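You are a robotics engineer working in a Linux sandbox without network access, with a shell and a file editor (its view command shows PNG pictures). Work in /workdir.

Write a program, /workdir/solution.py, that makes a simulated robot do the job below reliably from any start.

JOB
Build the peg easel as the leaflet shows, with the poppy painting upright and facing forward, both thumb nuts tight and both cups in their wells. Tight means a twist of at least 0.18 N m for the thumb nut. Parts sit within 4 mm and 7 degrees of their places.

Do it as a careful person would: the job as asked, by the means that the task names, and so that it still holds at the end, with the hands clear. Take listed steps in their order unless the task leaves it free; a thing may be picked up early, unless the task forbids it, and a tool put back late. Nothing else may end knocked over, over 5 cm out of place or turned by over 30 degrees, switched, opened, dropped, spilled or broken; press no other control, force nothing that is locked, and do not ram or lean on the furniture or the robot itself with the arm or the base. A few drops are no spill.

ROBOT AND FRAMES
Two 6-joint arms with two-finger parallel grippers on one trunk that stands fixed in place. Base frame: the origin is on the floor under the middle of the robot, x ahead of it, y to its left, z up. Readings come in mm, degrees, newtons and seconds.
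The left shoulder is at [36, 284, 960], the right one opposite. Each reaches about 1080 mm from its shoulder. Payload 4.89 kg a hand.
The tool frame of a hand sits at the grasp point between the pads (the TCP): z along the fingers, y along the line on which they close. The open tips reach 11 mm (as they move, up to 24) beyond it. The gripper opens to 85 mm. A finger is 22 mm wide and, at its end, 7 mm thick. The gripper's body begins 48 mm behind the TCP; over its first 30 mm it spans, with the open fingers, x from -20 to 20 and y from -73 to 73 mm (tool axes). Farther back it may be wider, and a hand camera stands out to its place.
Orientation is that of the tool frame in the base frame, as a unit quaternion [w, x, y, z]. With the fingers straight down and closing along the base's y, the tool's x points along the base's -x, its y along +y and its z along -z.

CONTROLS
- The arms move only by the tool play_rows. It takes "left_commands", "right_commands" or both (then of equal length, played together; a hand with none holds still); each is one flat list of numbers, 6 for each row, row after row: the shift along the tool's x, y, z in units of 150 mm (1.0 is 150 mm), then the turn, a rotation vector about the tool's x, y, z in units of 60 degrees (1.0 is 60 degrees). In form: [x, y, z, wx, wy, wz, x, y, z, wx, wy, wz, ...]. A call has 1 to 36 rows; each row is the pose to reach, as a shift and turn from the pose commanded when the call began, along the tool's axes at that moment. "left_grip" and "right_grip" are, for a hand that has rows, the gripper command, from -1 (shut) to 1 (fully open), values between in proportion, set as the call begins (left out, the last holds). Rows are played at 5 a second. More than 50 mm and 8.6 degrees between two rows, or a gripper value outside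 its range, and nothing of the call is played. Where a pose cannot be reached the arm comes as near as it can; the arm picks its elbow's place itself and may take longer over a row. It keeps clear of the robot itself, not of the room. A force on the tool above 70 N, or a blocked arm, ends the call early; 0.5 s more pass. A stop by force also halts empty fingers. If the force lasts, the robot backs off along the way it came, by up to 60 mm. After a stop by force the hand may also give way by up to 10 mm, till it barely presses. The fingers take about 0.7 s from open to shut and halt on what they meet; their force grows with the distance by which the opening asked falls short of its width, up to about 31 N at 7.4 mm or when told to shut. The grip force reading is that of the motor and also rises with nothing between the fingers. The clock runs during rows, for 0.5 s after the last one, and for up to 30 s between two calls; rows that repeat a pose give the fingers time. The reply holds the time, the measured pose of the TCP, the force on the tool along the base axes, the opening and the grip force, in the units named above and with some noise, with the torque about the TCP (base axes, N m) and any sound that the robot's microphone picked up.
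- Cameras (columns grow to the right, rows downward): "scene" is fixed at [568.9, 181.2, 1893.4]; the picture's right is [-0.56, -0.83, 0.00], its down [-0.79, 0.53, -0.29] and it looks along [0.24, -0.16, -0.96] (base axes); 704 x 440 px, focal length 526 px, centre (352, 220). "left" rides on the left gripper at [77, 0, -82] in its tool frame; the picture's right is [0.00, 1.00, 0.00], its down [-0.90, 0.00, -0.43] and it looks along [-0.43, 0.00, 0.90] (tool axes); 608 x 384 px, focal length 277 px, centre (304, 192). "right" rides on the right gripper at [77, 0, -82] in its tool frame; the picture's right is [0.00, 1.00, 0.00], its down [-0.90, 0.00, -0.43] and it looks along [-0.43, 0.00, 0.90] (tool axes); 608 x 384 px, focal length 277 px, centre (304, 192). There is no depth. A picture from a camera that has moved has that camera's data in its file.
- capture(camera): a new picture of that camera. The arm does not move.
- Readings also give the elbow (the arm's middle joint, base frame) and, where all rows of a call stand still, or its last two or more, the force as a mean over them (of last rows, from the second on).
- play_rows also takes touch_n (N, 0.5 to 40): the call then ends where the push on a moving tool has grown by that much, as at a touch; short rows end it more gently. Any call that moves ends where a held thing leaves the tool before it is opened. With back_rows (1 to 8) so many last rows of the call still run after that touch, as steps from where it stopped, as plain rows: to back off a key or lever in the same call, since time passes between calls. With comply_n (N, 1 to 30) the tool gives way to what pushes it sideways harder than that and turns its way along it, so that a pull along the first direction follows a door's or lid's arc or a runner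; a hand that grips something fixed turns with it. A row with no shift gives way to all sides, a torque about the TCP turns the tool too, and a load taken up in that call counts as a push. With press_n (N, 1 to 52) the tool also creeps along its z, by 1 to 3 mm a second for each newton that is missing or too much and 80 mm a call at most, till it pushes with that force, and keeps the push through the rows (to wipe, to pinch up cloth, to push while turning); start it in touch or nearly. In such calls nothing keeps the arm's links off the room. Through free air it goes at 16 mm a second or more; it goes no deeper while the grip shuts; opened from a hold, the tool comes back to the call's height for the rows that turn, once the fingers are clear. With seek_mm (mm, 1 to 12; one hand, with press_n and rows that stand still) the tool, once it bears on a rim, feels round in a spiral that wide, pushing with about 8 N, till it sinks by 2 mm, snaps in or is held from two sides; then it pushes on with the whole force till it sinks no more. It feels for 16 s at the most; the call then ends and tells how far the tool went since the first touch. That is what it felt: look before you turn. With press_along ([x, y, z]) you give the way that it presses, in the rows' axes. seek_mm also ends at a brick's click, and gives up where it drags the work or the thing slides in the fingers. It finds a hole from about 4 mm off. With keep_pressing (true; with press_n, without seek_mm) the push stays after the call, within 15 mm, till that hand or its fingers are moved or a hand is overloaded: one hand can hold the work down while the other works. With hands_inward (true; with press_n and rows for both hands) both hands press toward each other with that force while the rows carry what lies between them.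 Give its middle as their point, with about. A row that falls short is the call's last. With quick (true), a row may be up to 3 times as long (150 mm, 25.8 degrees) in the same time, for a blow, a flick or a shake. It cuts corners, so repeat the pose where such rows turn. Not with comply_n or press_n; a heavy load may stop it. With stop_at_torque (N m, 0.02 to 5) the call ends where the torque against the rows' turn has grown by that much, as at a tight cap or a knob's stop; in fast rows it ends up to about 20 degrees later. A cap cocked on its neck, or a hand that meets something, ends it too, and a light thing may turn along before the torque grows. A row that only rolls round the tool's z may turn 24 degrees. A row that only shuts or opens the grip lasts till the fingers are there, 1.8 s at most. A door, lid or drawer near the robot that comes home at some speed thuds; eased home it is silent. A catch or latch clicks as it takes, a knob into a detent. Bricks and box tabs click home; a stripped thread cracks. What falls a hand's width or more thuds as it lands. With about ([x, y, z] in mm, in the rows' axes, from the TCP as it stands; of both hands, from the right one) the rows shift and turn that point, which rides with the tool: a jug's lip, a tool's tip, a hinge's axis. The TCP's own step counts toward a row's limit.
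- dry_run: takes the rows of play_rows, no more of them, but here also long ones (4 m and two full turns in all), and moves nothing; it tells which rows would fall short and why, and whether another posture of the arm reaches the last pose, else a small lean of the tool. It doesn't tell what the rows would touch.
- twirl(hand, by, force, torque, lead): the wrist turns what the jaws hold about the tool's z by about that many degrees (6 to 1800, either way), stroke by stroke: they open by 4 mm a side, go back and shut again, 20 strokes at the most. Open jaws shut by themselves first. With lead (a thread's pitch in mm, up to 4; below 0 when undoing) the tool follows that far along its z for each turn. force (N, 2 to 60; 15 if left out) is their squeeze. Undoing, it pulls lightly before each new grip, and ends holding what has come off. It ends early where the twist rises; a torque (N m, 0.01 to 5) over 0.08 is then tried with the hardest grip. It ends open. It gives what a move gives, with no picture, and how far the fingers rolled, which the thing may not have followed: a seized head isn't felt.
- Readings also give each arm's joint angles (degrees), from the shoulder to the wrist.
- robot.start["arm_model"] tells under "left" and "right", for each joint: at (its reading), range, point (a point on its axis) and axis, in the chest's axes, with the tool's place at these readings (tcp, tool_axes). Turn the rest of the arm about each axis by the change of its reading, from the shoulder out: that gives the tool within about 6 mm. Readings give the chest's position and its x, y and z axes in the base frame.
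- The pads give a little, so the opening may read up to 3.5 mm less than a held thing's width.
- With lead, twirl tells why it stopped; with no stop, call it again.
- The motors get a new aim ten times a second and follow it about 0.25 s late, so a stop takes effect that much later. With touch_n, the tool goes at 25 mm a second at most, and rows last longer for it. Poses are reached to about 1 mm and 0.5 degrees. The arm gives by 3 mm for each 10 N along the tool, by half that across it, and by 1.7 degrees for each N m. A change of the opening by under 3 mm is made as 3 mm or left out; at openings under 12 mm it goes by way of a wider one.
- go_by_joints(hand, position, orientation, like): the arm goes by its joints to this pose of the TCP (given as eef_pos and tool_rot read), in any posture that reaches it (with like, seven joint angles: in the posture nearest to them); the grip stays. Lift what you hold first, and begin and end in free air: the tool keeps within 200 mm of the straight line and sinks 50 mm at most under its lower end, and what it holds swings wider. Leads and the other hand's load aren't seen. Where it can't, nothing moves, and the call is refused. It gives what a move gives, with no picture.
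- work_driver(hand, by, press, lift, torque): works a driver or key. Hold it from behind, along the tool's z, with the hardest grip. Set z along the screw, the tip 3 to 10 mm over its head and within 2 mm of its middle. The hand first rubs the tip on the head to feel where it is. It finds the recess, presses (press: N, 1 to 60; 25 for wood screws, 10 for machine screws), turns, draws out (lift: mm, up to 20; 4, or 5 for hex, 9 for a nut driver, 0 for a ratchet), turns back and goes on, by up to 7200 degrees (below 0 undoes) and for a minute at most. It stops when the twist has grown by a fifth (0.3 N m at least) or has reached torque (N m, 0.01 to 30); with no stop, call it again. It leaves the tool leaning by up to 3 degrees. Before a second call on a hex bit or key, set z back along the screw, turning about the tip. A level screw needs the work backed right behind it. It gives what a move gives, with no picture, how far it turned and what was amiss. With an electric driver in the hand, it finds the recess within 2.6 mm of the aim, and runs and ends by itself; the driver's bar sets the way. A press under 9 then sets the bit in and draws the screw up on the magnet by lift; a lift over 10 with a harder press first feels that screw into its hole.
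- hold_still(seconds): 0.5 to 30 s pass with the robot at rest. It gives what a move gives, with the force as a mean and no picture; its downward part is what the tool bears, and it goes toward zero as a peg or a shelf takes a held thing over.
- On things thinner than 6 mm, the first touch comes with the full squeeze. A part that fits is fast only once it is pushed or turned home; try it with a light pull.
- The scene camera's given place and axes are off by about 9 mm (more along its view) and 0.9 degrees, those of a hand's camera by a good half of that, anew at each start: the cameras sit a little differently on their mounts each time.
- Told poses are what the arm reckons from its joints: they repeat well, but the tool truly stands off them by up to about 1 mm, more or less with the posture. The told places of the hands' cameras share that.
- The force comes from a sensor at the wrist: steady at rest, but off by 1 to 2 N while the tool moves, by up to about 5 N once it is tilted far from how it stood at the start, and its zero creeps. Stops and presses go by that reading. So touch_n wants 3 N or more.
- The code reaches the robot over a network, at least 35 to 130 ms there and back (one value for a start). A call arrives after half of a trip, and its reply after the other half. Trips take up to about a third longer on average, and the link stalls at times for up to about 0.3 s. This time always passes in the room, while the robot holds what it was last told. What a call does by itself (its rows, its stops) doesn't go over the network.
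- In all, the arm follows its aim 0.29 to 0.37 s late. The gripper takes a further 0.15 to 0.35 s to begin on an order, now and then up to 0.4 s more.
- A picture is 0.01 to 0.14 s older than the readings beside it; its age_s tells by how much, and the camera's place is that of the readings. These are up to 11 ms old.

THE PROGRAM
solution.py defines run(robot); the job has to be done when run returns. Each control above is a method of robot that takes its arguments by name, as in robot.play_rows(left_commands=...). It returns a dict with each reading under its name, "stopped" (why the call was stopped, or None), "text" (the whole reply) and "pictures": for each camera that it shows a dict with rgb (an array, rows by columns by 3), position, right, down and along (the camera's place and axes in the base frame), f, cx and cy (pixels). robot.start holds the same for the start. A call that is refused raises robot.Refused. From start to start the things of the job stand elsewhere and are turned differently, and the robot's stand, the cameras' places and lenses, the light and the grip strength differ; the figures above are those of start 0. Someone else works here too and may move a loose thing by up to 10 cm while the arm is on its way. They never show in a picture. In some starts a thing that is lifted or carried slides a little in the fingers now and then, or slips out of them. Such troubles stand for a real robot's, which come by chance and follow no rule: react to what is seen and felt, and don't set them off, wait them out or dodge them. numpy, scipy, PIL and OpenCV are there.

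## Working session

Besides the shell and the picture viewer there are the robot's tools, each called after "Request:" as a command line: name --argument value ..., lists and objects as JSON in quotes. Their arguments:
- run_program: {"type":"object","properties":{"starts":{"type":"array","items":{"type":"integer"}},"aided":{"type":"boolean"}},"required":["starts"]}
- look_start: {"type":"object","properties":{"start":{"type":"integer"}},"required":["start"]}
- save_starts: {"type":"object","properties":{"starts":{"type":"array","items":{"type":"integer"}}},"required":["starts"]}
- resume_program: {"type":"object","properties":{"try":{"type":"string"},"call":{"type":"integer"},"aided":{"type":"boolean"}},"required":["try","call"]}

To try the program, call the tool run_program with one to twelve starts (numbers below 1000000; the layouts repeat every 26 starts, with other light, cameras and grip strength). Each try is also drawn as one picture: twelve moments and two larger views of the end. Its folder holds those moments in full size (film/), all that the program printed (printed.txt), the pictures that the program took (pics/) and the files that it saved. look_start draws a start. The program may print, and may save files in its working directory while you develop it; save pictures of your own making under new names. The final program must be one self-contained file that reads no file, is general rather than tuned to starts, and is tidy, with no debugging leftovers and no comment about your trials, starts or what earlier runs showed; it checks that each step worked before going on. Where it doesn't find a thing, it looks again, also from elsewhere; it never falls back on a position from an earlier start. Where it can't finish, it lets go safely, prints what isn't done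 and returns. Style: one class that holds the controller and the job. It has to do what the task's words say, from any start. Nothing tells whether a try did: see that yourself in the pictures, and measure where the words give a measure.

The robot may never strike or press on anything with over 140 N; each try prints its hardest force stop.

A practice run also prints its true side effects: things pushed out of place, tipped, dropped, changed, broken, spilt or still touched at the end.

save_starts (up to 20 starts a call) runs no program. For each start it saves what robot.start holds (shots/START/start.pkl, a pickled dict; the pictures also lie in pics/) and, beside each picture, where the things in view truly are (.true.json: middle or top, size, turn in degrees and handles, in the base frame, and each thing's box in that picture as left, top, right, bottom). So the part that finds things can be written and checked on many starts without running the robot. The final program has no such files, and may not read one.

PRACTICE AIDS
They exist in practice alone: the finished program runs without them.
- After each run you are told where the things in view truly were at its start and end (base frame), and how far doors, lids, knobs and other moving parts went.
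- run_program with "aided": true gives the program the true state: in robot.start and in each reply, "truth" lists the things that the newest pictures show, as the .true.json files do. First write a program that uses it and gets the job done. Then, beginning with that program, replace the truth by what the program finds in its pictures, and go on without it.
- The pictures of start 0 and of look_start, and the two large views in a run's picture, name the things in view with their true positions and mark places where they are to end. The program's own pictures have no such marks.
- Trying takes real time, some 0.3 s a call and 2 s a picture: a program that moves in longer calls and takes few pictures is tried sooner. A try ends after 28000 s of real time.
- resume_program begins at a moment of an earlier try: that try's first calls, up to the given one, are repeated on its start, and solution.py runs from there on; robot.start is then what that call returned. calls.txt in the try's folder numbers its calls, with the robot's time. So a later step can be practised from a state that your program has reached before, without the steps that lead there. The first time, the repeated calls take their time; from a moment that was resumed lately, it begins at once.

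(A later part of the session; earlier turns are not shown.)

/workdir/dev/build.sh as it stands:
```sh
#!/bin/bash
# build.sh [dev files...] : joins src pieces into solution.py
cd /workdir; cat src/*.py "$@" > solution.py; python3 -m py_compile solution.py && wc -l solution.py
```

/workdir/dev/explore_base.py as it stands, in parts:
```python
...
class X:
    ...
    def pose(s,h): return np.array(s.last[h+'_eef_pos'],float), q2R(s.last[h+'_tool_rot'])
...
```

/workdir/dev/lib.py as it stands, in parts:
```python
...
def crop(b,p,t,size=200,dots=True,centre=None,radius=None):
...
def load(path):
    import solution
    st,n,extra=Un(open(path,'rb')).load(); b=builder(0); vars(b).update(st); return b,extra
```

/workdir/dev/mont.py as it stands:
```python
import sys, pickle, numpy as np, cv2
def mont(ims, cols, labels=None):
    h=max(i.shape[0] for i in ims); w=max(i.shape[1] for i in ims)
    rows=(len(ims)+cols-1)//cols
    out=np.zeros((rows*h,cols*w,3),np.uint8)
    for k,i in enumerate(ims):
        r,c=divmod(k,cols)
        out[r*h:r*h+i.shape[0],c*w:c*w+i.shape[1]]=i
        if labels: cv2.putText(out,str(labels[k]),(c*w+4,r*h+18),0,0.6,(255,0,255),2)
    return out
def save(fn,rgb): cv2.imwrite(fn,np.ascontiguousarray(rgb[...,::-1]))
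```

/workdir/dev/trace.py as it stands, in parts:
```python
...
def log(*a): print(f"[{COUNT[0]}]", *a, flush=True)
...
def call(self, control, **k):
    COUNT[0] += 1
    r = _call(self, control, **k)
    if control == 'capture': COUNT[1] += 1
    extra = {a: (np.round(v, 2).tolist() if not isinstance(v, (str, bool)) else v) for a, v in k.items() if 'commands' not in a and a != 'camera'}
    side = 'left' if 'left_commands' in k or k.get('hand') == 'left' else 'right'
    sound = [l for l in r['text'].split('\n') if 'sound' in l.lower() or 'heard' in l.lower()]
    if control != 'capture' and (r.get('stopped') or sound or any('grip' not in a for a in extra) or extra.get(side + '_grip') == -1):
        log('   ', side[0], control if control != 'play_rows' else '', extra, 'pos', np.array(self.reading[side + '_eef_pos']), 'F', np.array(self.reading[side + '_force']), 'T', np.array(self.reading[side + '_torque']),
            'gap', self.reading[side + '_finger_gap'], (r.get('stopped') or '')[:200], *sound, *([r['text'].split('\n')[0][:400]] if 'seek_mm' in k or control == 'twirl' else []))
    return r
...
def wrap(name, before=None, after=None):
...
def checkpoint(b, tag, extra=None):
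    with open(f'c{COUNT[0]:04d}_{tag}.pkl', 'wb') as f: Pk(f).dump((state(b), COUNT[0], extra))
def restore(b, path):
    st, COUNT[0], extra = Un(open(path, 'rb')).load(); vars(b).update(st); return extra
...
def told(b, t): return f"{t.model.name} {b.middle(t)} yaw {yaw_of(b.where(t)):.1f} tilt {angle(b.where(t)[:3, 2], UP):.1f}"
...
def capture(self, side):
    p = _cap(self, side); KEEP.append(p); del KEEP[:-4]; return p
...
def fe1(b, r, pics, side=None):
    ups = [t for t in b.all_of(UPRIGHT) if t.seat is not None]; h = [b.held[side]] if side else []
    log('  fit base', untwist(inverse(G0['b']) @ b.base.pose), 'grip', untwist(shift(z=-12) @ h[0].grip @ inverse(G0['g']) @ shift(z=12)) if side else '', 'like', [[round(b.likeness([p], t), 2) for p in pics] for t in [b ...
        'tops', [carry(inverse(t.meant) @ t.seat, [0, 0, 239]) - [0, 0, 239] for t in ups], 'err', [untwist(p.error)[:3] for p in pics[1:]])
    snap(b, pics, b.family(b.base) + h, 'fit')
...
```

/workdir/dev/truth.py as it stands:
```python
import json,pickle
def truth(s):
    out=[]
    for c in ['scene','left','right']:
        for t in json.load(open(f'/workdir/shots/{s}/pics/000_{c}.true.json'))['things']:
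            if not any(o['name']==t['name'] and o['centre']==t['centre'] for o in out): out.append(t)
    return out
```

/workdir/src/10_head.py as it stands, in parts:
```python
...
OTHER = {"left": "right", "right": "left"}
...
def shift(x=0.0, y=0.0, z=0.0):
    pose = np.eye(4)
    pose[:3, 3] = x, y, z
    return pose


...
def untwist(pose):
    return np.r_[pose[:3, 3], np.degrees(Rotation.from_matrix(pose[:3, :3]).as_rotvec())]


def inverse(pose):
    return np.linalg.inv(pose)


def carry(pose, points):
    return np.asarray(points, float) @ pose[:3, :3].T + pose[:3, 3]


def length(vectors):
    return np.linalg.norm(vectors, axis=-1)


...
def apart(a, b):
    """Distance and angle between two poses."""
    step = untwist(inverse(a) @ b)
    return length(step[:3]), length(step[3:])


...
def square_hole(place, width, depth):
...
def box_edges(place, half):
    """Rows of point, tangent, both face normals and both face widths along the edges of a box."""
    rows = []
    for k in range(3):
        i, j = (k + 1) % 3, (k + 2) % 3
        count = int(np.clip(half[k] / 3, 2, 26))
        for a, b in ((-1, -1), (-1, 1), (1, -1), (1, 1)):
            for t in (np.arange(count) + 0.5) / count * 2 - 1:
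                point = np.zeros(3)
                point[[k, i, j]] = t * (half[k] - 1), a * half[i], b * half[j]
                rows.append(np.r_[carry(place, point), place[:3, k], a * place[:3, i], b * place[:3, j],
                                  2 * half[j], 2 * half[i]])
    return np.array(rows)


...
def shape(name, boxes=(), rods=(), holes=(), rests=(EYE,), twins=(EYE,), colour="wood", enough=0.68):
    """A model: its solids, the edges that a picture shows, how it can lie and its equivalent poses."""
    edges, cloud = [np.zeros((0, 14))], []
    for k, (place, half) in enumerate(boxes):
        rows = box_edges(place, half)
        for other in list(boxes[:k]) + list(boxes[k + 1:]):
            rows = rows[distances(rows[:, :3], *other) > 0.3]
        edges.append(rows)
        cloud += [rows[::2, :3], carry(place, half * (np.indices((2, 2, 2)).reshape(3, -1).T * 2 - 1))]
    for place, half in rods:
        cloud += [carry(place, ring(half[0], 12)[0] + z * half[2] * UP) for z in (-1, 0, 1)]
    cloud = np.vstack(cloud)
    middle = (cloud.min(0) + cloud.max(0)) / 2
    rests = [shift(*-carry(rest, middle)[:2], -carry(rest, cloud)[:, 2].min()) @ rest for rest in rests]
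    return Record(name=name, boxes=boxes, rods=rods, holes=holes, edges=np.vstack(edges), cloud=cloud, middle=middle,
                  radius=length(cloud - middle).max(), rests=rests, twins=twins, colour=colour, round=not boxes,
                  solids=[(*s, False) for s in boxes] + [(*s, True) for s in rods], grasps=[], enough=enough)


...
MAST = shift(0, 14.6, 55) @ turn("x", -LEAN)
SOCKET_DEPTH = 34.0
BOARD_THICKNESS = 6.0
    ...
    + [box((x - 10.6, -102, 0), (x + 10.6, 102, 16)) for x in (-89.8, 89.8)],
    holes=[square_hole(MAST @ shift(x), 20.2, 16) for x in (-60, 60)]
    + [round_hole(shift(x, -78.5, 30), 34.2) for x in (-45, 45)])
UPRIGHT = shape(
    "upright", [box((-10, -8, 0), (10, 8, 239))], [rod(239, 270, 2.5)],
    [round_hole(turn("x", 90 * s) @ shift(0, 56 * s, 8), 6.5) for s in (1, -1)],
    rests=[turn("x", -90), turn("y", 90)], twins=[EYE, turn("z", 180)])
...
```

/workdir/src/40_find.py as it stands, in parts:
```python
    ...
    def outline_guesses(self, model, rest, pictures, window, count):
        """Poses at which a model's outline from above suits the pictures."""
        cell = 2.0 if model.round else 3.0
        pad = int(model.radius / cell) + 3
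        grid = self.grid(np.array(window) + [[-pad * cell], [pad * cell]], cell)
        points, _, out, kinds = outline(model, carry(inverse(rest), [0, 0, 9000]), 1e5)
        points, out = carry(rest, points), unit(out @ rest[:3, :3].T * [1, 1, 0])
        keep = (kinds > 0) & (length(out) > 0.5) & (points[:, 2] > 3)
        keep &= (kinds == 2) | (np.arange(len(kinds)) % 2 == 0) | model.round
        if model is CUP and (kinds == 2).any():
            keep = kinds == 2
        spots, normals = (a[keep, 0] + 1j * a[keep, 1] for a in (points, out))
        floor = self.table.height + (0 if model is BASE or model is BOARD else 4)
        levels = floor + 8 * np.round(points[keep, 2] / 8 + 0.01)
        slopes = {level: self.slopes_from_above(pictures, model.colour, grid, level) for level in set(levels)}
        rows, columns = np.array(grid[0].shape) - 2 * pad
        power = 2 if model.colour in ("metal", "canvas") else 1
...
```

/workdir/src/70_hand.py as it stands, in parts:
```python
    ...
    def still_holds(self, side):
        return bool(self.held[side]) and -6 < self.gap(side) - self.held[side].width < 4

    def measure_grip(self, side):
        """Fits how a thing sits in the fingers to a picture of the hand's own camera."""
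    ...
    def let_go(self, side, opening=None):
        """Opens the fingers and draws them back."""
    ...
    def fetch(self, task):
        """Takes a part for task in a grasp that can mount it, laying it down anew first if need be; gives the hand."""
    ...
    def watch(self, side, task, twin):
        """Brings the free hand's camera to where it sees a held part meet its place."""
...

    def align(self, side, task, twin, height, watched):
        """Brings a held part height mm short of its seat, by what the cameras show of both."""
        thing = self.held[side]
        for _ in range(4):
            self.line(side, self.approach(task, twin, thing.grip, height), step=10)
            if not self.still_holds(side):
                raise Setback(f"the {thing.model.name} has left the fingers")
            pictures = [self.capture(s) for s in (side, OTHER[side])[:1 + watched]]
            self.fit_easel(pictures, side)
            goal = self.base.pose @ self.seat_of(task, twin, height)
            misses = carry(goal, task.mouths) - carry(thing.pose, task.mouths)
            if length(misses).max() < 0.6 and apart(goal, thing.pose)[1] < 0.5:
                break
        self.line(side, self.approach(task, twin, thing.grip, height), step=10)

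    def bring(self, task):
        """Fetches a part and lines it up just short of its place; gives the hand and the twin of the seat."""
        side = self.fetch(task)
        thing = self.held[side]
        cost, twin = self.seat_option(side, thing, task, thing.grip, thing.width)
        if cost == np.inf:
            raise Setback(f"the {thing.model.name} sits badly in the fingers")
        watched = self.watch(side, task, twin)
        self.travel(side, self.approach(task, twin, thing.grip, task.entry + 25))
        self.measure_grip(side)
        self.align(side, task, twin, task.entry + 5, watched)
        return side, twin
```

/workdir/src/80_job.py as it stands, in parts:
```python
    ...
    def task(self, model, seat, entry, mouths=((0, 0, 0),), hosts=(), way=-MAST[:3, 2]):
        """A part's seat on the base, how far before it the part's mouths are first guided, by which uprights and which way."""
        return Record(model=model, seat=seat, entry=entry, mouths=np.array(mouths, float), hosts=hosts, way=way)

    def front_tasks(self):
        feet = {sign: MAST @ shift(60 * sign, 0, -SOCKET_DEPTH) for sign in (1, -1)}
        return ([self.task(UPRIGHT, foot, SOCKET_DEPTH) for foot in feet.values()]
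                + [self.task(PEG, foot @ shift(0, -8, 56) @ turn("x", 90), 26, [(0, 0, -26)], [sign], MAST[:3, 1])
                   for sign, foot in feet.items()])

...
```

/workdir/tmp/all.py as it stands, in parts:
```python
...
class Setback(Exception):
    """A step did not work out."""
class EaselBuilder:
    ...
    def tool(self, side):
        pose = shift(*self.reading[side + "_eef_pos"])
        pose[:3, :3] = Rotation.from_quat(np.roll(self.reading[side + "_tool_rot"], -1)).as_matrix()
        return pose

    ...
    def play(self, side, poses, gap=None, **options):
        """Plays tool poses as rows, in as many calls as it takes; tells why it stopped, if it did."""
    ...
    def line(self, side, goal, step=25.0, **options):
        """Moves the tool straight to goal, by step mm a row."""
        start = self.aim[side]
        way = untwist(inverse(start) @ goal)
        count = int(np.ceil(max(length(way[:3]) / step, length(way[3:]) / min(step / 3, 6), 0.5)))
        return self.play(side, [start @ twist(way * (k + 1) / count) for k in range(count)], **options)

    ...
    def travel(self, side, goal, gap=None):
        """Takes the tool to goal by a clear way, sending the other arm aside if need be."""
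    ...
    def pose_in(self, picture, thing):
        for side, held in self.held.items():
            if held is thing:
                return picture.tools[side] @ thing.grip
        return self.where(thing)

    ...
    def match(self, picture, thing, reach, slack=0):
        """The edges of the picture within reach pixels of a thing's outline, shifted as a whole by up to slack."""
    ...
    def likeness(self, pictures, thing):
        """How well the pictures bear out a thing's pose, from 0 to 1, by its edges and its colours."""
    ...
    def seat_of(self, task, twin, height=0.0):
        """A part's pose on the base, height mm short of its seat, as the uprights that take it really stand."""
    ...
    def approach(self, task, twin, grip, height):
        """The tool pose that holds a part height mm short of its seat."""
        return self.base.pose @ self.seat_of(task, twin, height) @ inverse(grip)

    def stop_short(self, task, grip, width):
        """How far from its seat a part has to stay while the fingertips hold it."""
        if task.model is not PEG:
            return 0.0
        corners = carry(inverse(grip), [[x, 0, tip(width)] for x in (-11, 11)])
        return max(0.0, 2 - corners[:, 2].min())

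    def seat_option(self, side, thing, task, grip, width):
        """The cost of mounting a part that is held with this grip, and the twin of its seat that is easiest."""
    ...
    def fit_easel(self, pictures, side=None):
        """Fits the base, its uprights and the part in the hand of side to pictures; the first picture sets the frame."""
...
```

Request:
resume_program --try "008_start0" --call 82

```text
start 0: the program ran to its end; ended at 186 s after 33 calls; force stops 0; side effects: ez upright0 is still touched; picture: runs/009_start0/film.png
truly, at the start (base frame, mm): easel base middle [813.0, -14.0, 770.0], turned 0.0 degrees; easel upright middle [863.0, 205.0, 754.0], turned -90.0 degrees; easel peg middle [776.0, 379.0, 762.0], turned 1.0 degrees; dipper cup middle [703.0, 284.0, 759.0], turned 102.0 degrees; easel upright middle [863.0, 149.0, 754.0], turned -90.0 degrees; easel peg middle [819.0, 416.0, 748.0], turned 96.0 degrees; dipper cup middle [699.0, -348.0, 759.0], turned 149.0 degrees; canvas ledge middle [861.0, -203.0, 760.0], turned -1.0 degrees; poppy field painting middle [857.0, -387.0, 811.0], turned 179.0 degrees; top canvas holder middle [904.0, -294.0, 757.0], turned -1.0 degrees; head rail middle [900.0, 265.0, 754.0], turned 0.0 degrees; thumb nut middle [947.0, 404.0, 747.0], turned 102.0 degrees; thumb nut middle [882.0, 384.0, 747.0], turned 45.0 degrees; upright parts board middle [860.0, 245.0, 758.0], turned -90.0 degrees; ledge parts board middle [859.0, -292.0, 753.0], turned -91.0 degrees
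truly, at the end (base frame, mm): easel base middle [780.0, -24.0, 770.0], turned -90.0 degrees; easel upright middle [823.0, -84.0, 947.0], turned -90.0 degrees; easel peg middle [776.0, 379.0, 762.0], turned 1.0 degrees; dipper cup middle [703.0, 284.0, 759.0], turned 102.0 degrees; easel upright middle [863.0, 149.0, 754.0], turned -90.0 degrees; easel peg middle [819.0, 416.0, 748.0], turned 96.0 degrees; dipper cup middle [699.0, -348.0, 759.0], turned 149.0 degrees; canvas ledge middle [861.0, -203.0, 760.0], turned -1.0 degrees; poppy field painting middle [857.0, -387.0, 811.0], turned 179.0 degrees; top canvas holder middle [904.0, -294.0, 757.0], turned -1.0 degrees; head rail middle [900.0, 265.0, 754.0], turned 0.0 degrees; thumb nut middle [947.0, 404.0, 747.0], turned 102.0 degrees; thumb nut middle [882.0, 384.0, 747.0], turned 45.0 degrees; ledge parts board middle [859.0, -292.0, 753.0], turned -91.0 degrees; upright parts board middle [860.0, 245.0, 758.0], turned -90.0 degrees
[17]     r hold_still {'seconds': 1} pos [ 817.2 -181.   877.5] F [-0.5 -2.2 -1. ] T [ 0.33 -0.03 -0.01] gap 85.1 
[19]     r hold_still {'seconds': 1} pos [ 817.2 -181.   877.5] F [-0.4 -2.2 -0.9] T [ 0.31 -0.03  0.  ] gap 85.1 
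[21]     r hold_still {'seconds': 1} pos [ 817.2 -181.   877.5] F [-0.4 -2.1 -1. ] T [ 0.3  -0.03  0.01] gap 85.1 
[23]     r hold_still {'seconds': 1} pos [ 817.2 -181.   877.5] F [-0.3 -2.1 -1.1] T [ 0.31 -0.02  0.02] gap 85.1 
[25]     r hold_still {'seconds': 1} pos [ 817.2 -181.   877.5] F [-0.3 -2.2 -0.9] T [ 0.29 -0.02  0.01] gap 85.1 
[27]     r hold_still {'seconds': 1} pos [ 817.2 -181.   877.5] F [-0.4 -2.2 -0.9] T [ 0.31 -0.03 -0.01] gap 85.1 
[29]     r hold_still {'seconds': 1} pos [ 817.2 -181.   877.5] F [-0.3 -2.3 -0.9] T [ 0.31 -0.01  0.01] gap 85.1 
[31]     r hold_still {'seconds': 1} pos [ 817.2 -181.   877.5] F [-0.4 -2.2 -1.1] T [ 0.32 -0.02  0.01] gap 85.1 
[33]     r hold_still {'seconds': 1} pos [ 817.2 -181.   877.5] F [-0.5 -2.3 -1. ] T [ 0.32 -0.03  0.  ] gap 85.1 
hold: [ 0.  0. -0. -0. -0.  0.]
hold: [ 0.  0. -0. -0. -0.  0.]
zero: [ 0.  0. -0. -0. -0.  0.]
zero: [ 0.  0. -0. -0. -0.  0.]
zero: [ 0.  0. -0. -0. -0.  0.]
[0.4, 0, 0]: [-0.4  0.  -0.  -0.  -0.   0. ]
        then: [-0.4  0.  -0.  -0.  -0.   0. ]
[0.8, 0, 0]: [-0.32 -1.   -0.42 -0.   -0.    0.  ]
        then: [-0.32 -0.9  -0.42 -0.   -0.    0.  ]
[1.2, 0, 0]: [-0.72 -0.9  -0.42 -0.   -0.    0.  ]
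        then: [-0.72 -0.9  -0.42 -0.   -0.    0.  ]
[0.8, 0, 0]: [-0.32 -0.9  -0.42 -0.   -0.    0.  ]
        then: [-0.32 -0.9  -0.42 -0.   -0.    0.  ]
[0.4, 0, 0]: [ 0.08 -0.9  -0.42 -0.   -0.    0.  ]
        then: [ 0.08 -0.9  -0.42 -0.   -0.    0.  ]
[0, 0, 0]: [-0.4 -0.8 -0.7 -0.  -0.   0. ]
        then: [-0.4 -0.8 -0.7 -0.  -0.   0. ]
[0, 0.5, 0]: [-0.52 -0.7  -0.3  -0.   -0.    0.  ]
        then: [-0.52 -0.7  -0.3  -0.   -0.    0.  ]
[0, 1, 0]: [-0.52 -1.2  -0.3  -0.   -0.    0.  ]
        then: [-0.52 -1.2  -0.3  -0.   -0.    0.  ]
[0, 0.5, 0]: [-0.52 -0.7  -0.3  -0.   -0.    0.  ]
        then: [-0.52 -0.7  -0.3  -0.   -0.    0.  ]
[0, 0, 0]: [-0.52 -0.2  -0.3  -0.   -0.    0.  ]
        then: [-0.52 -0.2  -0.3  -0.   -0.    0.  ]
[0, -1, 1]: [-0.39 -0.3  -1.11  0.06  0.    0.1 ]
        then: [-0.31 -0.3  -1.06 -0.   -0.    0.  ]
[2, 1, -1]: [-0.3  -0.3  -0.56 -0.   -0.    0.  ]
        then: [-0.38 -0.4  -0.61 -0.   -0.    0.  ]
[0, 0, 0]: [ 0.12 -0.8  -0.4  -0.   -0.    0.  ]
        then: [ 0.2  -0.8  -0.35 -0.   -0.    0.  ]
```

```bash
cd /workdir && python3 - <<'E'
h=open('src/10_head.py').read()
h=h.replace("SOCKET_DEPTH = 34.0","SOCKET_DEPTH = 36.0").replace("np.clip(half[k] / 3, 2, 26)","np.clip(half[k] / 2, 3, 44)")
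h=h.replace("cloud += [rows[::2, :3], carry","cloud += [rows[::3, :3], carry")
open('src/10_head.py','w').write(h)
f=open('src/40_find.py').read()
f=f.replace("(np.arange(len(kinds)) % 2 == 0)","(np.arange(len(kinds)) % 3 == 0)")
open('src/40_find.py','w').write(f)
E
cat > tmp/d.py <<'E'
exec(open('/workdir/dev/lib.py').read())
b0,_=load('runs/008_start0/c0082_brought.pkl')
for n in (72,75,78,81):
    b,(P,side)=load(f'runs/008_start0/c00{n}_fit.pkl'); t=b.held[side]
    for rep in range(2):
        b.fit_easel(P,side)
        rel=inverse(b.base.pose@MAST@shift(60))@t.pose; ref=inverse(b0.base.pose@MAST@shift(60))@P[0].tools[side]@b0.held[side].grip
        print(n,untwist(rel),untwist(rel)-untwist(ref))
# signed offsets of silhouettes
for p in P:
  for th in (t,b.base):
    m=b.match(p,th,2.5); w=m.weights>.5; d=length(carry(b.pose_in(p,th),m.points)-p.told[:3,3])
    print(th.model.name,[(k,int((w&(m.kinds==k)).sum()),int((m.kinds==k).sum()),np.round(np.median((m.offsets*d/277)[w&(m.kinds==k)]),2)) for k in (0,1,2) if (w&(m.kinds==k)).any()])
save('tmp/m.png',np.hstack([crop(b,p,t,900,centre=t.pose[:3,3]+[0,0,8],radius=55) for p in P]))
E
python3 tmp/d.py| sed 's/np.float64//g'
```

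```text
72 [-1.23 -2.08  4.84 -3.58  0.24  0.41] [ 0.1   0.25  0.57  0.08 -0.12  0.14]
72 [-1.26 -2.05  4.82 -3.62  0.27  0.49] [ 0.07  0.28  0.55  0.04 -0.09  0.22]
75 [-0.46  0.35  3.98  0.22 -0.28  0.43] [-0.49  0.02 -0.04  0.02 -0.07  0.25]
75 [-0.63  0.25  3.99  0.18 -0.25  0.46] [-0.66 -0.08 -0.04 -0.02 -0.04  0.28]
78 [ 1.47  0.47  6.59  0.19 -0.16 -0.1 ] [ 0.33  0.35  0.78  0.06 -0.07  0.22]
78 [ 1.44  0.45  6.62  0.2  -0.16 -0.05] [ 0.3   0.33  0.81  0.06 -0.07  0.27]
81 [-0.71 -0.4   4.3  -0.26  0.14 -0.08] [ 0.03  0.14  0.16  0.06 -0.06  0.17]
81 [-0.69 -0.42  4.32 -0.25  0.14 -0.05] [ 0.05  0.12  0.18  0.07 -0.06  0.21]
upright [(1, 29, 29, (-0.13)), (2, 12, 12, (-0.48))]
base [(0, 31, 31, (-0.15)), (1, 48, 48, (0.06))]
upright [(0, 19, 29, (-0.24)), (1, 58, 62, (-0.02)), (2, 12, 12, (0.05))]
base [(0, 141, 149, (-0.01)), (1, 246, 259, (-0.02)), (2, 54, 54, (0.33))]
```

View /workdir/tmp/m.png

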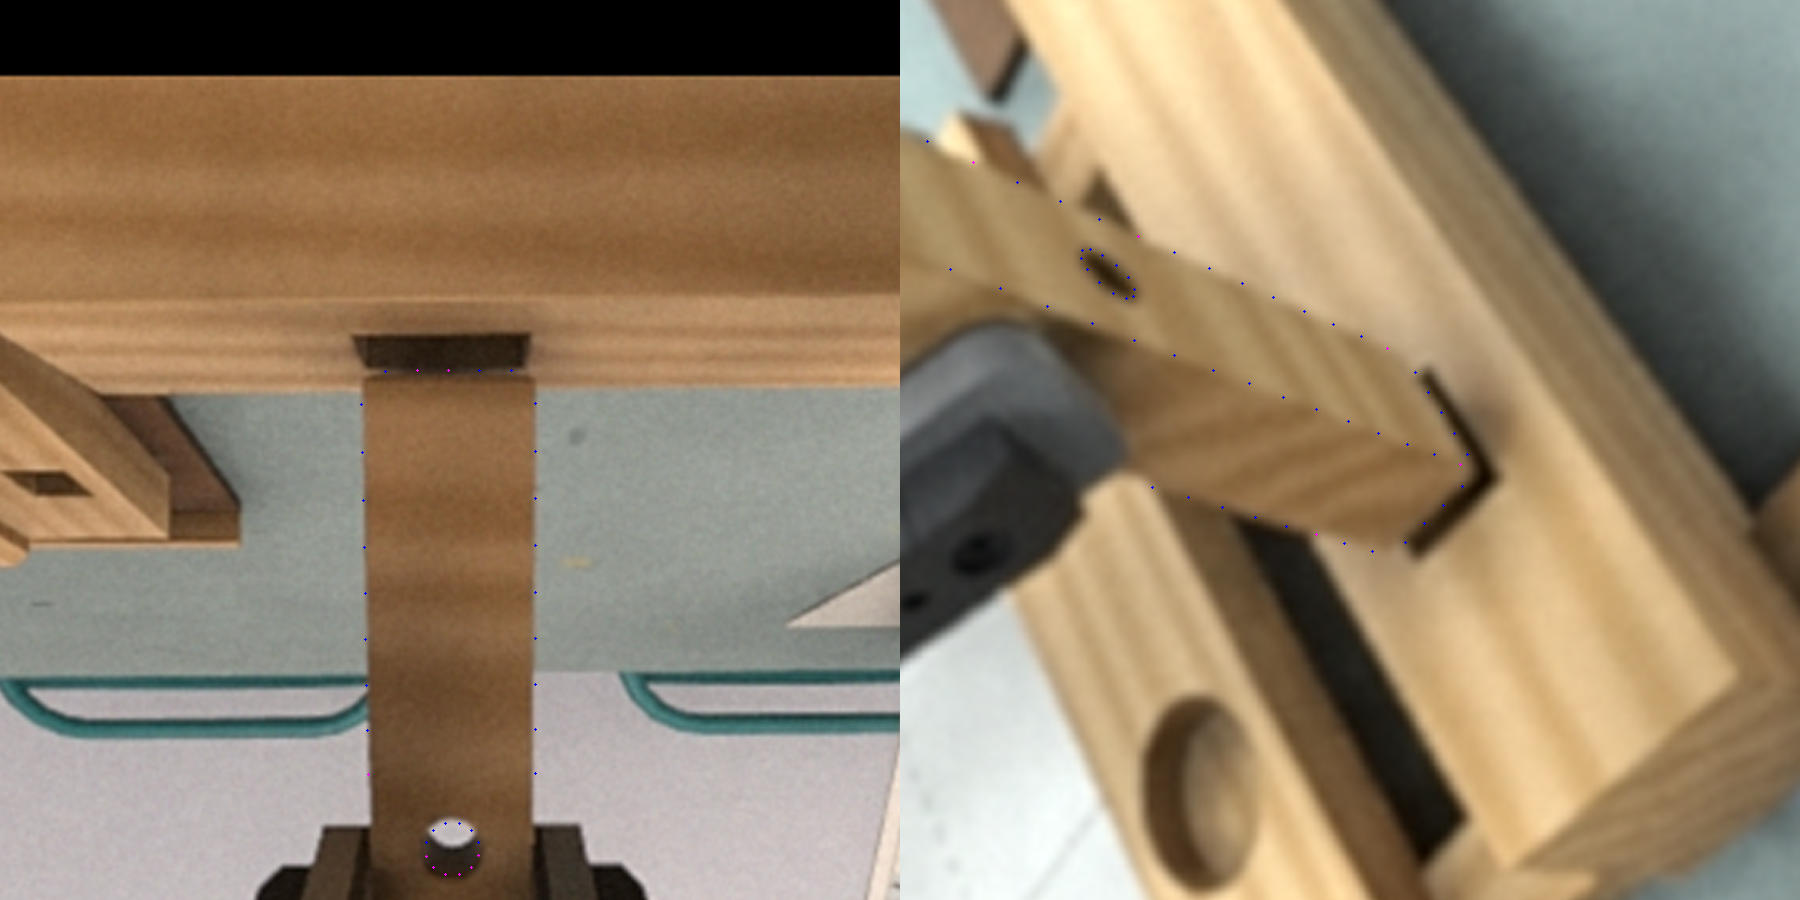

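```bash
cd /workdir && python3 - <<'E'
h=open('src/10_head.py').read()
h=h.replace("shift(0, 56 * s, 8), 6.5)","shift(0, 56 * s, 8), 7)").replace("square_hole(MAST @ shift(x), 20.2, 16)","square_hole(MAST @ shift(x), 20.7, 16.6)").replace("shift(x, -78.5, 30), 34.2)","shift(x, -78.5, 30), 34.6)")
open('src/10_head.py','w').write(h)
s=open('src/70_hand.py').read()
i=s.index("    def align(")
s=s[:i]+'''    def align(self, side, task, twin, height, watched):
        """Brings a held part height mm short of its seat, by what the cameras show of both.

        The joints lag a little behind their aims, so the tool always arrives the way it is to go on.
        """
        thing = self.held[side]
        for attempt in range(6):
            heights = height + np.array([8, 8, 6, 4, 2, 0])
            self.line(side, self.approach(task, twin, thing.grip, heights[0]), step=10)
            self.play(side, [self.approach(task, twin, thing.grip, h) for h in heights])
            if not self.still_holds(side):
                raise Setback(f"the {thing.model.name} has left the fingers")
            pictures = [self.capture(s) for s in (side, OTHER[side])[:1 + watched]]
            self.fit_easel(pictures, side)
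            goal = self.base.pose @ self.seat_of(task, twin, height)
            misses = np.cross(carry(goal, task.mouths) - carry(thing.pose, task.mouths), self.base.pose[:3, :3] @ task.way)
            if length(misses).max() < task.play + 0.08 * attempt and apart(goal, thing.pose)[1] < 0.8:
                break

    def height_left(self, side, task, twin):
        """How far a held part still is from its seat."""
        goal = self.base.pose @ self.seat_of(task, twin)
        mouth = task.mouths.mean(0)
        return (carry(goal, mouth) - carry(self.tool(side) @ self.held[side].grip, mouth)) @ self.base.pose[:3, :3] @ task.way

    def advance(self, side, task, twin, height, force, step=3):
        """Moves a held part straight on till it is height mm short of its seat or meets this force."""
        way = self.base.pose[:3, :3] @ task.way * (self.height_left(side, task, twin) - height)
        return self.line(side, shift(*way) @ self.aim[side], step=step, touch_n=force)

    def press(self, side, task, force, **options):
        along = self.aim[side][:3, :3].T @ self.base.pose[:3, :3] @ task.way
        self.play(side, [self.aim[side]] * 4, press_n=force, press_along=along.tolist(), **options)

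    def bring(self, task):
        """Fetches a part and lines it up just short of its place; gives the hand and the twin of the seat."""
        side = self.fetch(task)
        thing = self.held[side]
        cost, twin = self.seat_option(side, thing, task, thing.grip, thing.width)
        if cost == np.inf:
            raise Setback(f"the {thing.model.name} sits badly in the fingers")
        watched = self.watch(side, task, twin)
        self.travel(side, self.approach(task, twin, thing.grip, task.entry + 25))
        self.measure_grip(side)
        self.align(side, task, twin, task.entry + 4, watched)
        return side, twin

    def leave(self, side, task, twin, height=0.0):
        thing = self.held[side]
        self.let_go(side, thing.width + 10)
        thing.meant, thing.seat = task.seat @ twin, self.seat_of(task, twin, height)
'''
open('src/70_hand.py','w').write(s)
j=open('src/80_job.py').read()
j=j.replace("hosts=hosts, way=way)","hosts=hosts, way=way, play=0.4)")
open('src/80_job.py','w').write(j)
t=open('dev/trace.py').read()
t=t.replace("[[round(b.likeness([p], t), 2) for p in pics] for t in [b.base] + h]","np.array([[b.likeness([p], t) for p in pics] for t in [b.base] + h]).ravel()").replace(", 'err', [untwist(p.error)[:3] for p in pics[1:]])",")")
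t=t.replace("'tops', [carry(inverse(t.meant) @ t.seat, [0, 0, 239]) - [0, 0, 239] for t in ups]","'tops', *[carry(inverse(t.meant) @ t.seat, [0, 0, 239]) - [0, 0, 239] for t in ups]")
t=t.replace("(r.get('stopped') or '')[:200]","(r.get('stopped') or '').replace('the force on the tool changed by as much as was asked','TOUCH').split('; the commanded')[0][:250]")
t=t.replace("control != 'capture' and (","control != 'capture' and control != 'hold_still' and (")
t+='''def al1(b, r, side, task, twin, height, w):
    log('  aligned', untwist(inverse(b.base.pose @ b.seat_of(task, twin, height)) @ b.held[side].pose))
wrap('align', after=al1)
wrap('advance', after=lambda b, r, side, task, twin, *a, **k: log('  left', round(b.height_left(side, task, twin), 1)))
'''
open('dev/trace.py','w').write(t)
E
cat > dev/t1.py <<'E'
def run(robot):
    b=EaselBuilder(robot); restore(b,'/workdir/runs/008_start0/c0050_base.pkl')
    for task in b.front_tasks()[:3]:
        side,twin=b.bring(task); checkpoint(b,'brought',(side,twin))
        t=b.held[side]
        short=b.stop_short(task,t.grip,t.width); log('short',short)
        b.advance(side,task,twin,short or -3,8 if task.model is UPRIGHT else 3)
        if task.model is UPRIGHT: b.press(side,task,18)
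        log('left',b.height_left(side,task,twin))
        b.leave(side,task,twin,short)
        P=[b.capture(side), b.capture(OTHER[side])]; b.fit_easel(P); checkpoint(b,'done')
E
dev/build.sh dev/trace.py dev/t1.py
```

```text
1593 solution.py
```

Request:
resume_program --try "008_start0" --call 50

```text
start 0: the program ran to its end; ended at 285 s after 113 calls; force stops 0; side effects: none; picture: runs/010_start0/film.png
truly, at the start (base frame, mm): easel base middle [813.0, -14.0, 770.0], turned 0.0 degrees; easel upright middle [863.0, 205.0, 754.0], turned -90.0 degrees; easel peg middle [776.0, 379.0, 762.0], turned 1.0 degrees; dipper cup middle [703.0, 284.0, 759.0], turned 102.0 degrees; easel upright middle [863.0, 149.0, 754.0], turned -90.0 degrees; easel peg middle [819.0, 416.0, 748.0], turned 96.0 degrees; dipper cup middle [699.0, -348.0, 759.0], turned 149.0 degrees; canvas ledge middle [861.0, -203.0, 760.0], turned -1.0 degrees; poppy field painting middle [857.0, -387.0, 811.0], turned 179.0 degrees; top canvas holder middle [904.0, -294.0, 757.0], turned -1.0 degrees; head rail middle [900.0, 265.0, 754.0], turned 0.0 degrees; thumb nut middle [947.0, 404.0, 747.0], turned 102.0 degrees; thumb nut middle [882.0, 384.0, 747.0], turned 45.0 degrees; upright parts board middle [860.0, 245.0, 758.0], turned -90.0 degrees; ledge parts board middle [859.0, -292.0, 753.0], turned -91.0 degrees
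truly, at the end (base frame, mm): easel base middle [780.0, -25.0, 770.0], turned -91.0 degrees; easel upright middle [815.0, -85.0, 892.0], turned -91.0 degrees; easel peg middle [792.0, -85.0, 816.0], turned -120.0 degrees; dipper cup middle [703.0, 284.0, 759.0], turned 102.0 degrees; easel upright middle [816.0, 35.0, 892.0], turned -91.0 degrees; easel peg middle [819.0, 416.0, 748.0], turned 96.0 degrees; dipper cup middle [699.0, -348.0, 759.0], turned 149.0 degrees; canvas ledge middle [861.0, -203.0, 760.0], turned -1.0 degrees; poppy field painting middle [857.0, -387.0, 811.0], turned 179.0 degrees; top canvas holder middle [904.0, -294.0, 757.0], turned -1.0 degrees; head rail middle [900.0, 265.0, 754.0], turned 0.0 degrees; thumb nut middle [947.0, 404.0, 747.0], turned 102.0 degrees; thumb nut middle [882.0, 384.0, 747.0], turned 45.0 degrees; ledge parts board middle [859.0, -292.0, 753.0], turned -91.0 degrees; upright parts board middle [860.0, 245.0, 758.0], turned -90.0 degrees
4 149.4 773.6] F [0.1 0.  0.9] T [ 0.   -0.01  0.02] gap 34.3 
[100]     l  {'left_grip': -1.0} pos [830.4 149.4 773.7] F [ 0.  -0.4  2. ] T [0.08 0.14 0.  ] gap 20.1 
[102]   grip like 0.93 change [-0.28  0.03  0.12 -0.01 -0.13  0.04]
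[108]   grip like 0.87 change [-0.85 -0.06  0.86 -0.04  0.03  0.02]
[112]   fit base [ 1.02  1.42  0.18 -0.15  0.   -0.14] grip [ 0.38 -0.01 -0.1  -0.62 -0.05 -0.09] like [0.   0.87 0.82 0.7 ] tops [0.13 0.37 0.53]
[116]   fit base [ 0.29  0.02  0.02 -0.05 -0.    0.01] grip [-0.12  0.    0.02 -0.22  0.11 -0.03] like [0.   0.87 0.84 0.7 ] tops [0.15 0.24 0.53]
[116]   aligned [-0.12  0.21  0.41  0.08  0.02  0.44]
[116] short 0.0
[117]     l  {'touch_n': 8} pos [797.2  35.1 897.9] F [ 2.5  1.9 -1.3] T [ 0.17 -0.03 -0.14] gap 20.1 stopped in row 5 (left hand): TOUCH
[117]   left 34.5
[118]     l  {'press_n': 18, 'press_along': [0.99, -0.0, 0.14]} pos [792.3  34.9 873.9] F [ 2.7  1.6 -0.5] T [ 0.14  0.13 -0.13] gap 20.1 
[118] left 9.976313622534855
[122]   fit base [-0.55 -0.55 -0.92  0.2   0.01 -0.01] grip  like [0.8  0.85] tops [-0.12  1.17 -0.1 ] [0.39 0.38 0.72]
[130] inspect left peg [776.61 378.62 761.87] yaw 22.0 tilt 1.8 like 0.76 3
[130] grasp left peg cost 2.6 open 30 tip [0.  0.  3.5] z [ 0.  0. -1.] x [1. 0. 0.] 
[136]     l  {'touch_n': 6} pos [775.6 380.  794.1] F [ 0.5 -0.4  0.7] T [0.06 0.09 0.02] gap 29.7 
[137]     l  {'left_grip': -1.0} pos [775.5 380.  794.2] F [ 0.7 -0.3  0.7] T [0.03 0.12 0.02] gap 15.8 
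[139]   grip like 0.79 change [-2.3   0.06  3.64  0.69  0.56 -0.01]
[146]   grip like 0.79 change [ 0.24  0.07 -0.19  0.16 -0.23 -0.01]
[150]   fit base [ 0.17 -0.47 -0.11 -0.04  0.05  0.13] grip [ 2.1  -0.12 -2.76 -0.04 -0.26  0.01] like [0.87 0.92 0.74 0.47] tops [-2.57  2.88  0.49] [-0.56 -0.05  0.91]
[154]   fit base [-0.13 -0.16 -0.01 -0.13  0.04  0.01] grip [ 0.12  0.   -0.28 -0.22 -0.16 -0.  ] like [0.86 0.9  0.72 0.47] tops [-3.33  3.21  0.42] [-0.65 -0.18  1.03]
[158]   fit base [-0.16  0.08  0.05  0.04  0.04  0.02] grip [-0.08 -0.07  0.16 -0.19  0.04 -0.  ] like [0.86 0.91 0.74 0.47] tops [-3.6   3.38  0.38] [-0.84 -0.09  1.05]
[158]   aligned [ 0.2   0.18  0.15 -0.51  0.19 -0.27]
[158] short 0.0
[159]     l  {'touch_n': 3} pos [759.9 -84.4 822.5] F [3.1 0.6 0.1] T [ 0.05 -0.04 -0.12] gap 15.8 stopped in row 12 (left hand): TOUCH
[159]   left 4.1
[159] left 4.119258222094641
[163]   fit base [ 0.17  0.05  0.01  0.02 -0.04 -0.  ] grip  like [0.86 0.88] tops [-3.16  3.64  0.37] [-0.64  0.03  1.05]
```

```bash
cd /workdir && cut -c1-230 runs/010_start0/printed.txt | head -32
```

```text
[55] inspect left upright [863.57 204.14 753.21] yaw -89.9 tilt 90.2 like 0.89 2
[55] grasp left upright cost 2.1 open 34 tip [ 0.    2.1  62.91] z [ 0.    0.95 -0.31] x [ 0.   -0.31 -0.95] 
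[61]     l  {'touch_n': 6} pos [799.  206.  774.4] F [ 0.8 -0.6  0.6] T [0.1 0.1 0. ] gap 34.3 
[62]     l  {'left_grip': -1.0} pos [799.1 206.  774.7] F [ 0.9 -0.8  1.8] T [ 0.15  0.28 -0.02] gap 20.1 
[64]   grip like 0.92 change [ 0.58  0.1  -0.03 -0.09 -0.86  0.07]
[69]   grip like 0.75 change [-0.23 -0.04  0.61 -0.05  0.19  0.02]
[73]   fit base [ 1.29  0.71  0.28  0.36 -0.04 -0.21] grip [ 0.12 -0.01 -1.08 -0.86  0.25 -0.36] like [0.89 0.88 0.82 0.78] tops
[77]   fit base [-0.08  0.18 -0.1   0.08 -0.02  0.04] grip [ 0.    0.06  0.02  0.01 -0.07  0.06] like [0.91 0.88 0.8  0.75] tops
[81]   fit base [ 0.46  0.97 -0.57  0.    0.03 -0.04] grip [ 0.35 -0.05  0.6  -0.1  -0.06 -0.03] like [0.9  0.88 0.68 0.8 ] tops
[81]   aligned [ 0.31  0.12 -0.09 -0.12 -0.26  0.03]
[81] short 0.0
[82]     l  {'touch_n': 8} pos [781.5 -83.6 834.1] F [2.2 0.7 5.6] T [ 0.08  0.01 -0.14] gap 20.1 
[82]   left 0.9
[83]     l  {'press_n': 18, 'press_along': [0.95, 0.01, 0.32]} pos [781.  -83.8 833.8] F [ 5.5  0.9 17.5] T [ 0.15 -0.1  -0.15] gap 20.1 
[83] left 0.7489949249905887
[87]   fit base [-0.26 -1.36  0.87 -0.29  0.01 -0.16] grip  like [0.94 0.86] tops [-0.11  0.61  0.53]
[93] inspect left upright [863.53 148.71 753.82] yaw -89.9 tilt 90.1 like 0.9 2
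[93] grasp left upright cost 2.3 open 34 tip [ 0.    3.97 99.06] z [ 0.    0.99 -0.14] x [ 0.   -0.14 -0.99] 
[99]     l  {'touch_n': 6} pos [830.4 149.4 773.6] F [0.1 0.  0.9] T [ 0.   -0.01  0.02] gap 34.3 
[100]     l  {'left_grip': -1.0} pos [830.4 149.4 773.7] F [ 0.  -0.4  2. ] T [0.08 0.14 0.  ] gap 20.1 
[102]   grip like 0.93 change [-0.28  0.03  0.12 -0.01 -0.13  0.04]
[108]   grip like 0.87 change [-0.85 -0.06  0.86 -0.04  0.03  0.02]
[112]   fit base [ 1.02  1.42  0.18 -0.15  0.   -0.14] grip [ 0.38 -0.01 -0.1  -0.62 -0.05 -0.09] like [0.   0.87 0.82 0.7 ] tops [0.13 0.37 0.53]
[116]   fit base [ 0.29  0.02  0.02 -0.05 -0.    0.01] grip [-0.12  0.    0.02 -0.22  0.11 -0.03] like [0.   0.87 0.84 0.7 ] tops [0.15 0.24 0.53]
[116]   aligned [-0.12  0.21  0.41  0.08  0.02  0.44]
[116] short 0.0
[117]     l  {'touch_n': 8} pos [797.2  35.1 897.9] F [ 2.5  1.9 -1.3] T [ 0.17 -0.03 -0.14] gap 20.1 stopped in row 5 (left hand): TOUCH
[117]   left 34.5
[118]     l  {'press_n': 18, 'press_along': [0.99, -0.0, 0.14]} pos [792.3  34.9 873.9] F [ 2.7  1.6 -0.5] T [ 0.14  0.13 -0.13] gap 20.1 
[118] left 9.976313622534855
[122]   fit base [-0.55 -0.55 -0.92  0.2   0.01 -0.01] grip  like [0.8  0.85] tops [-0.12  1.17 -0.1 ] [0.39 0.38 0.72]
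[130] inspect left peg [776.61 378.62 761.87] yaw 22.0 tilt 1.8 like 0.76 3
```

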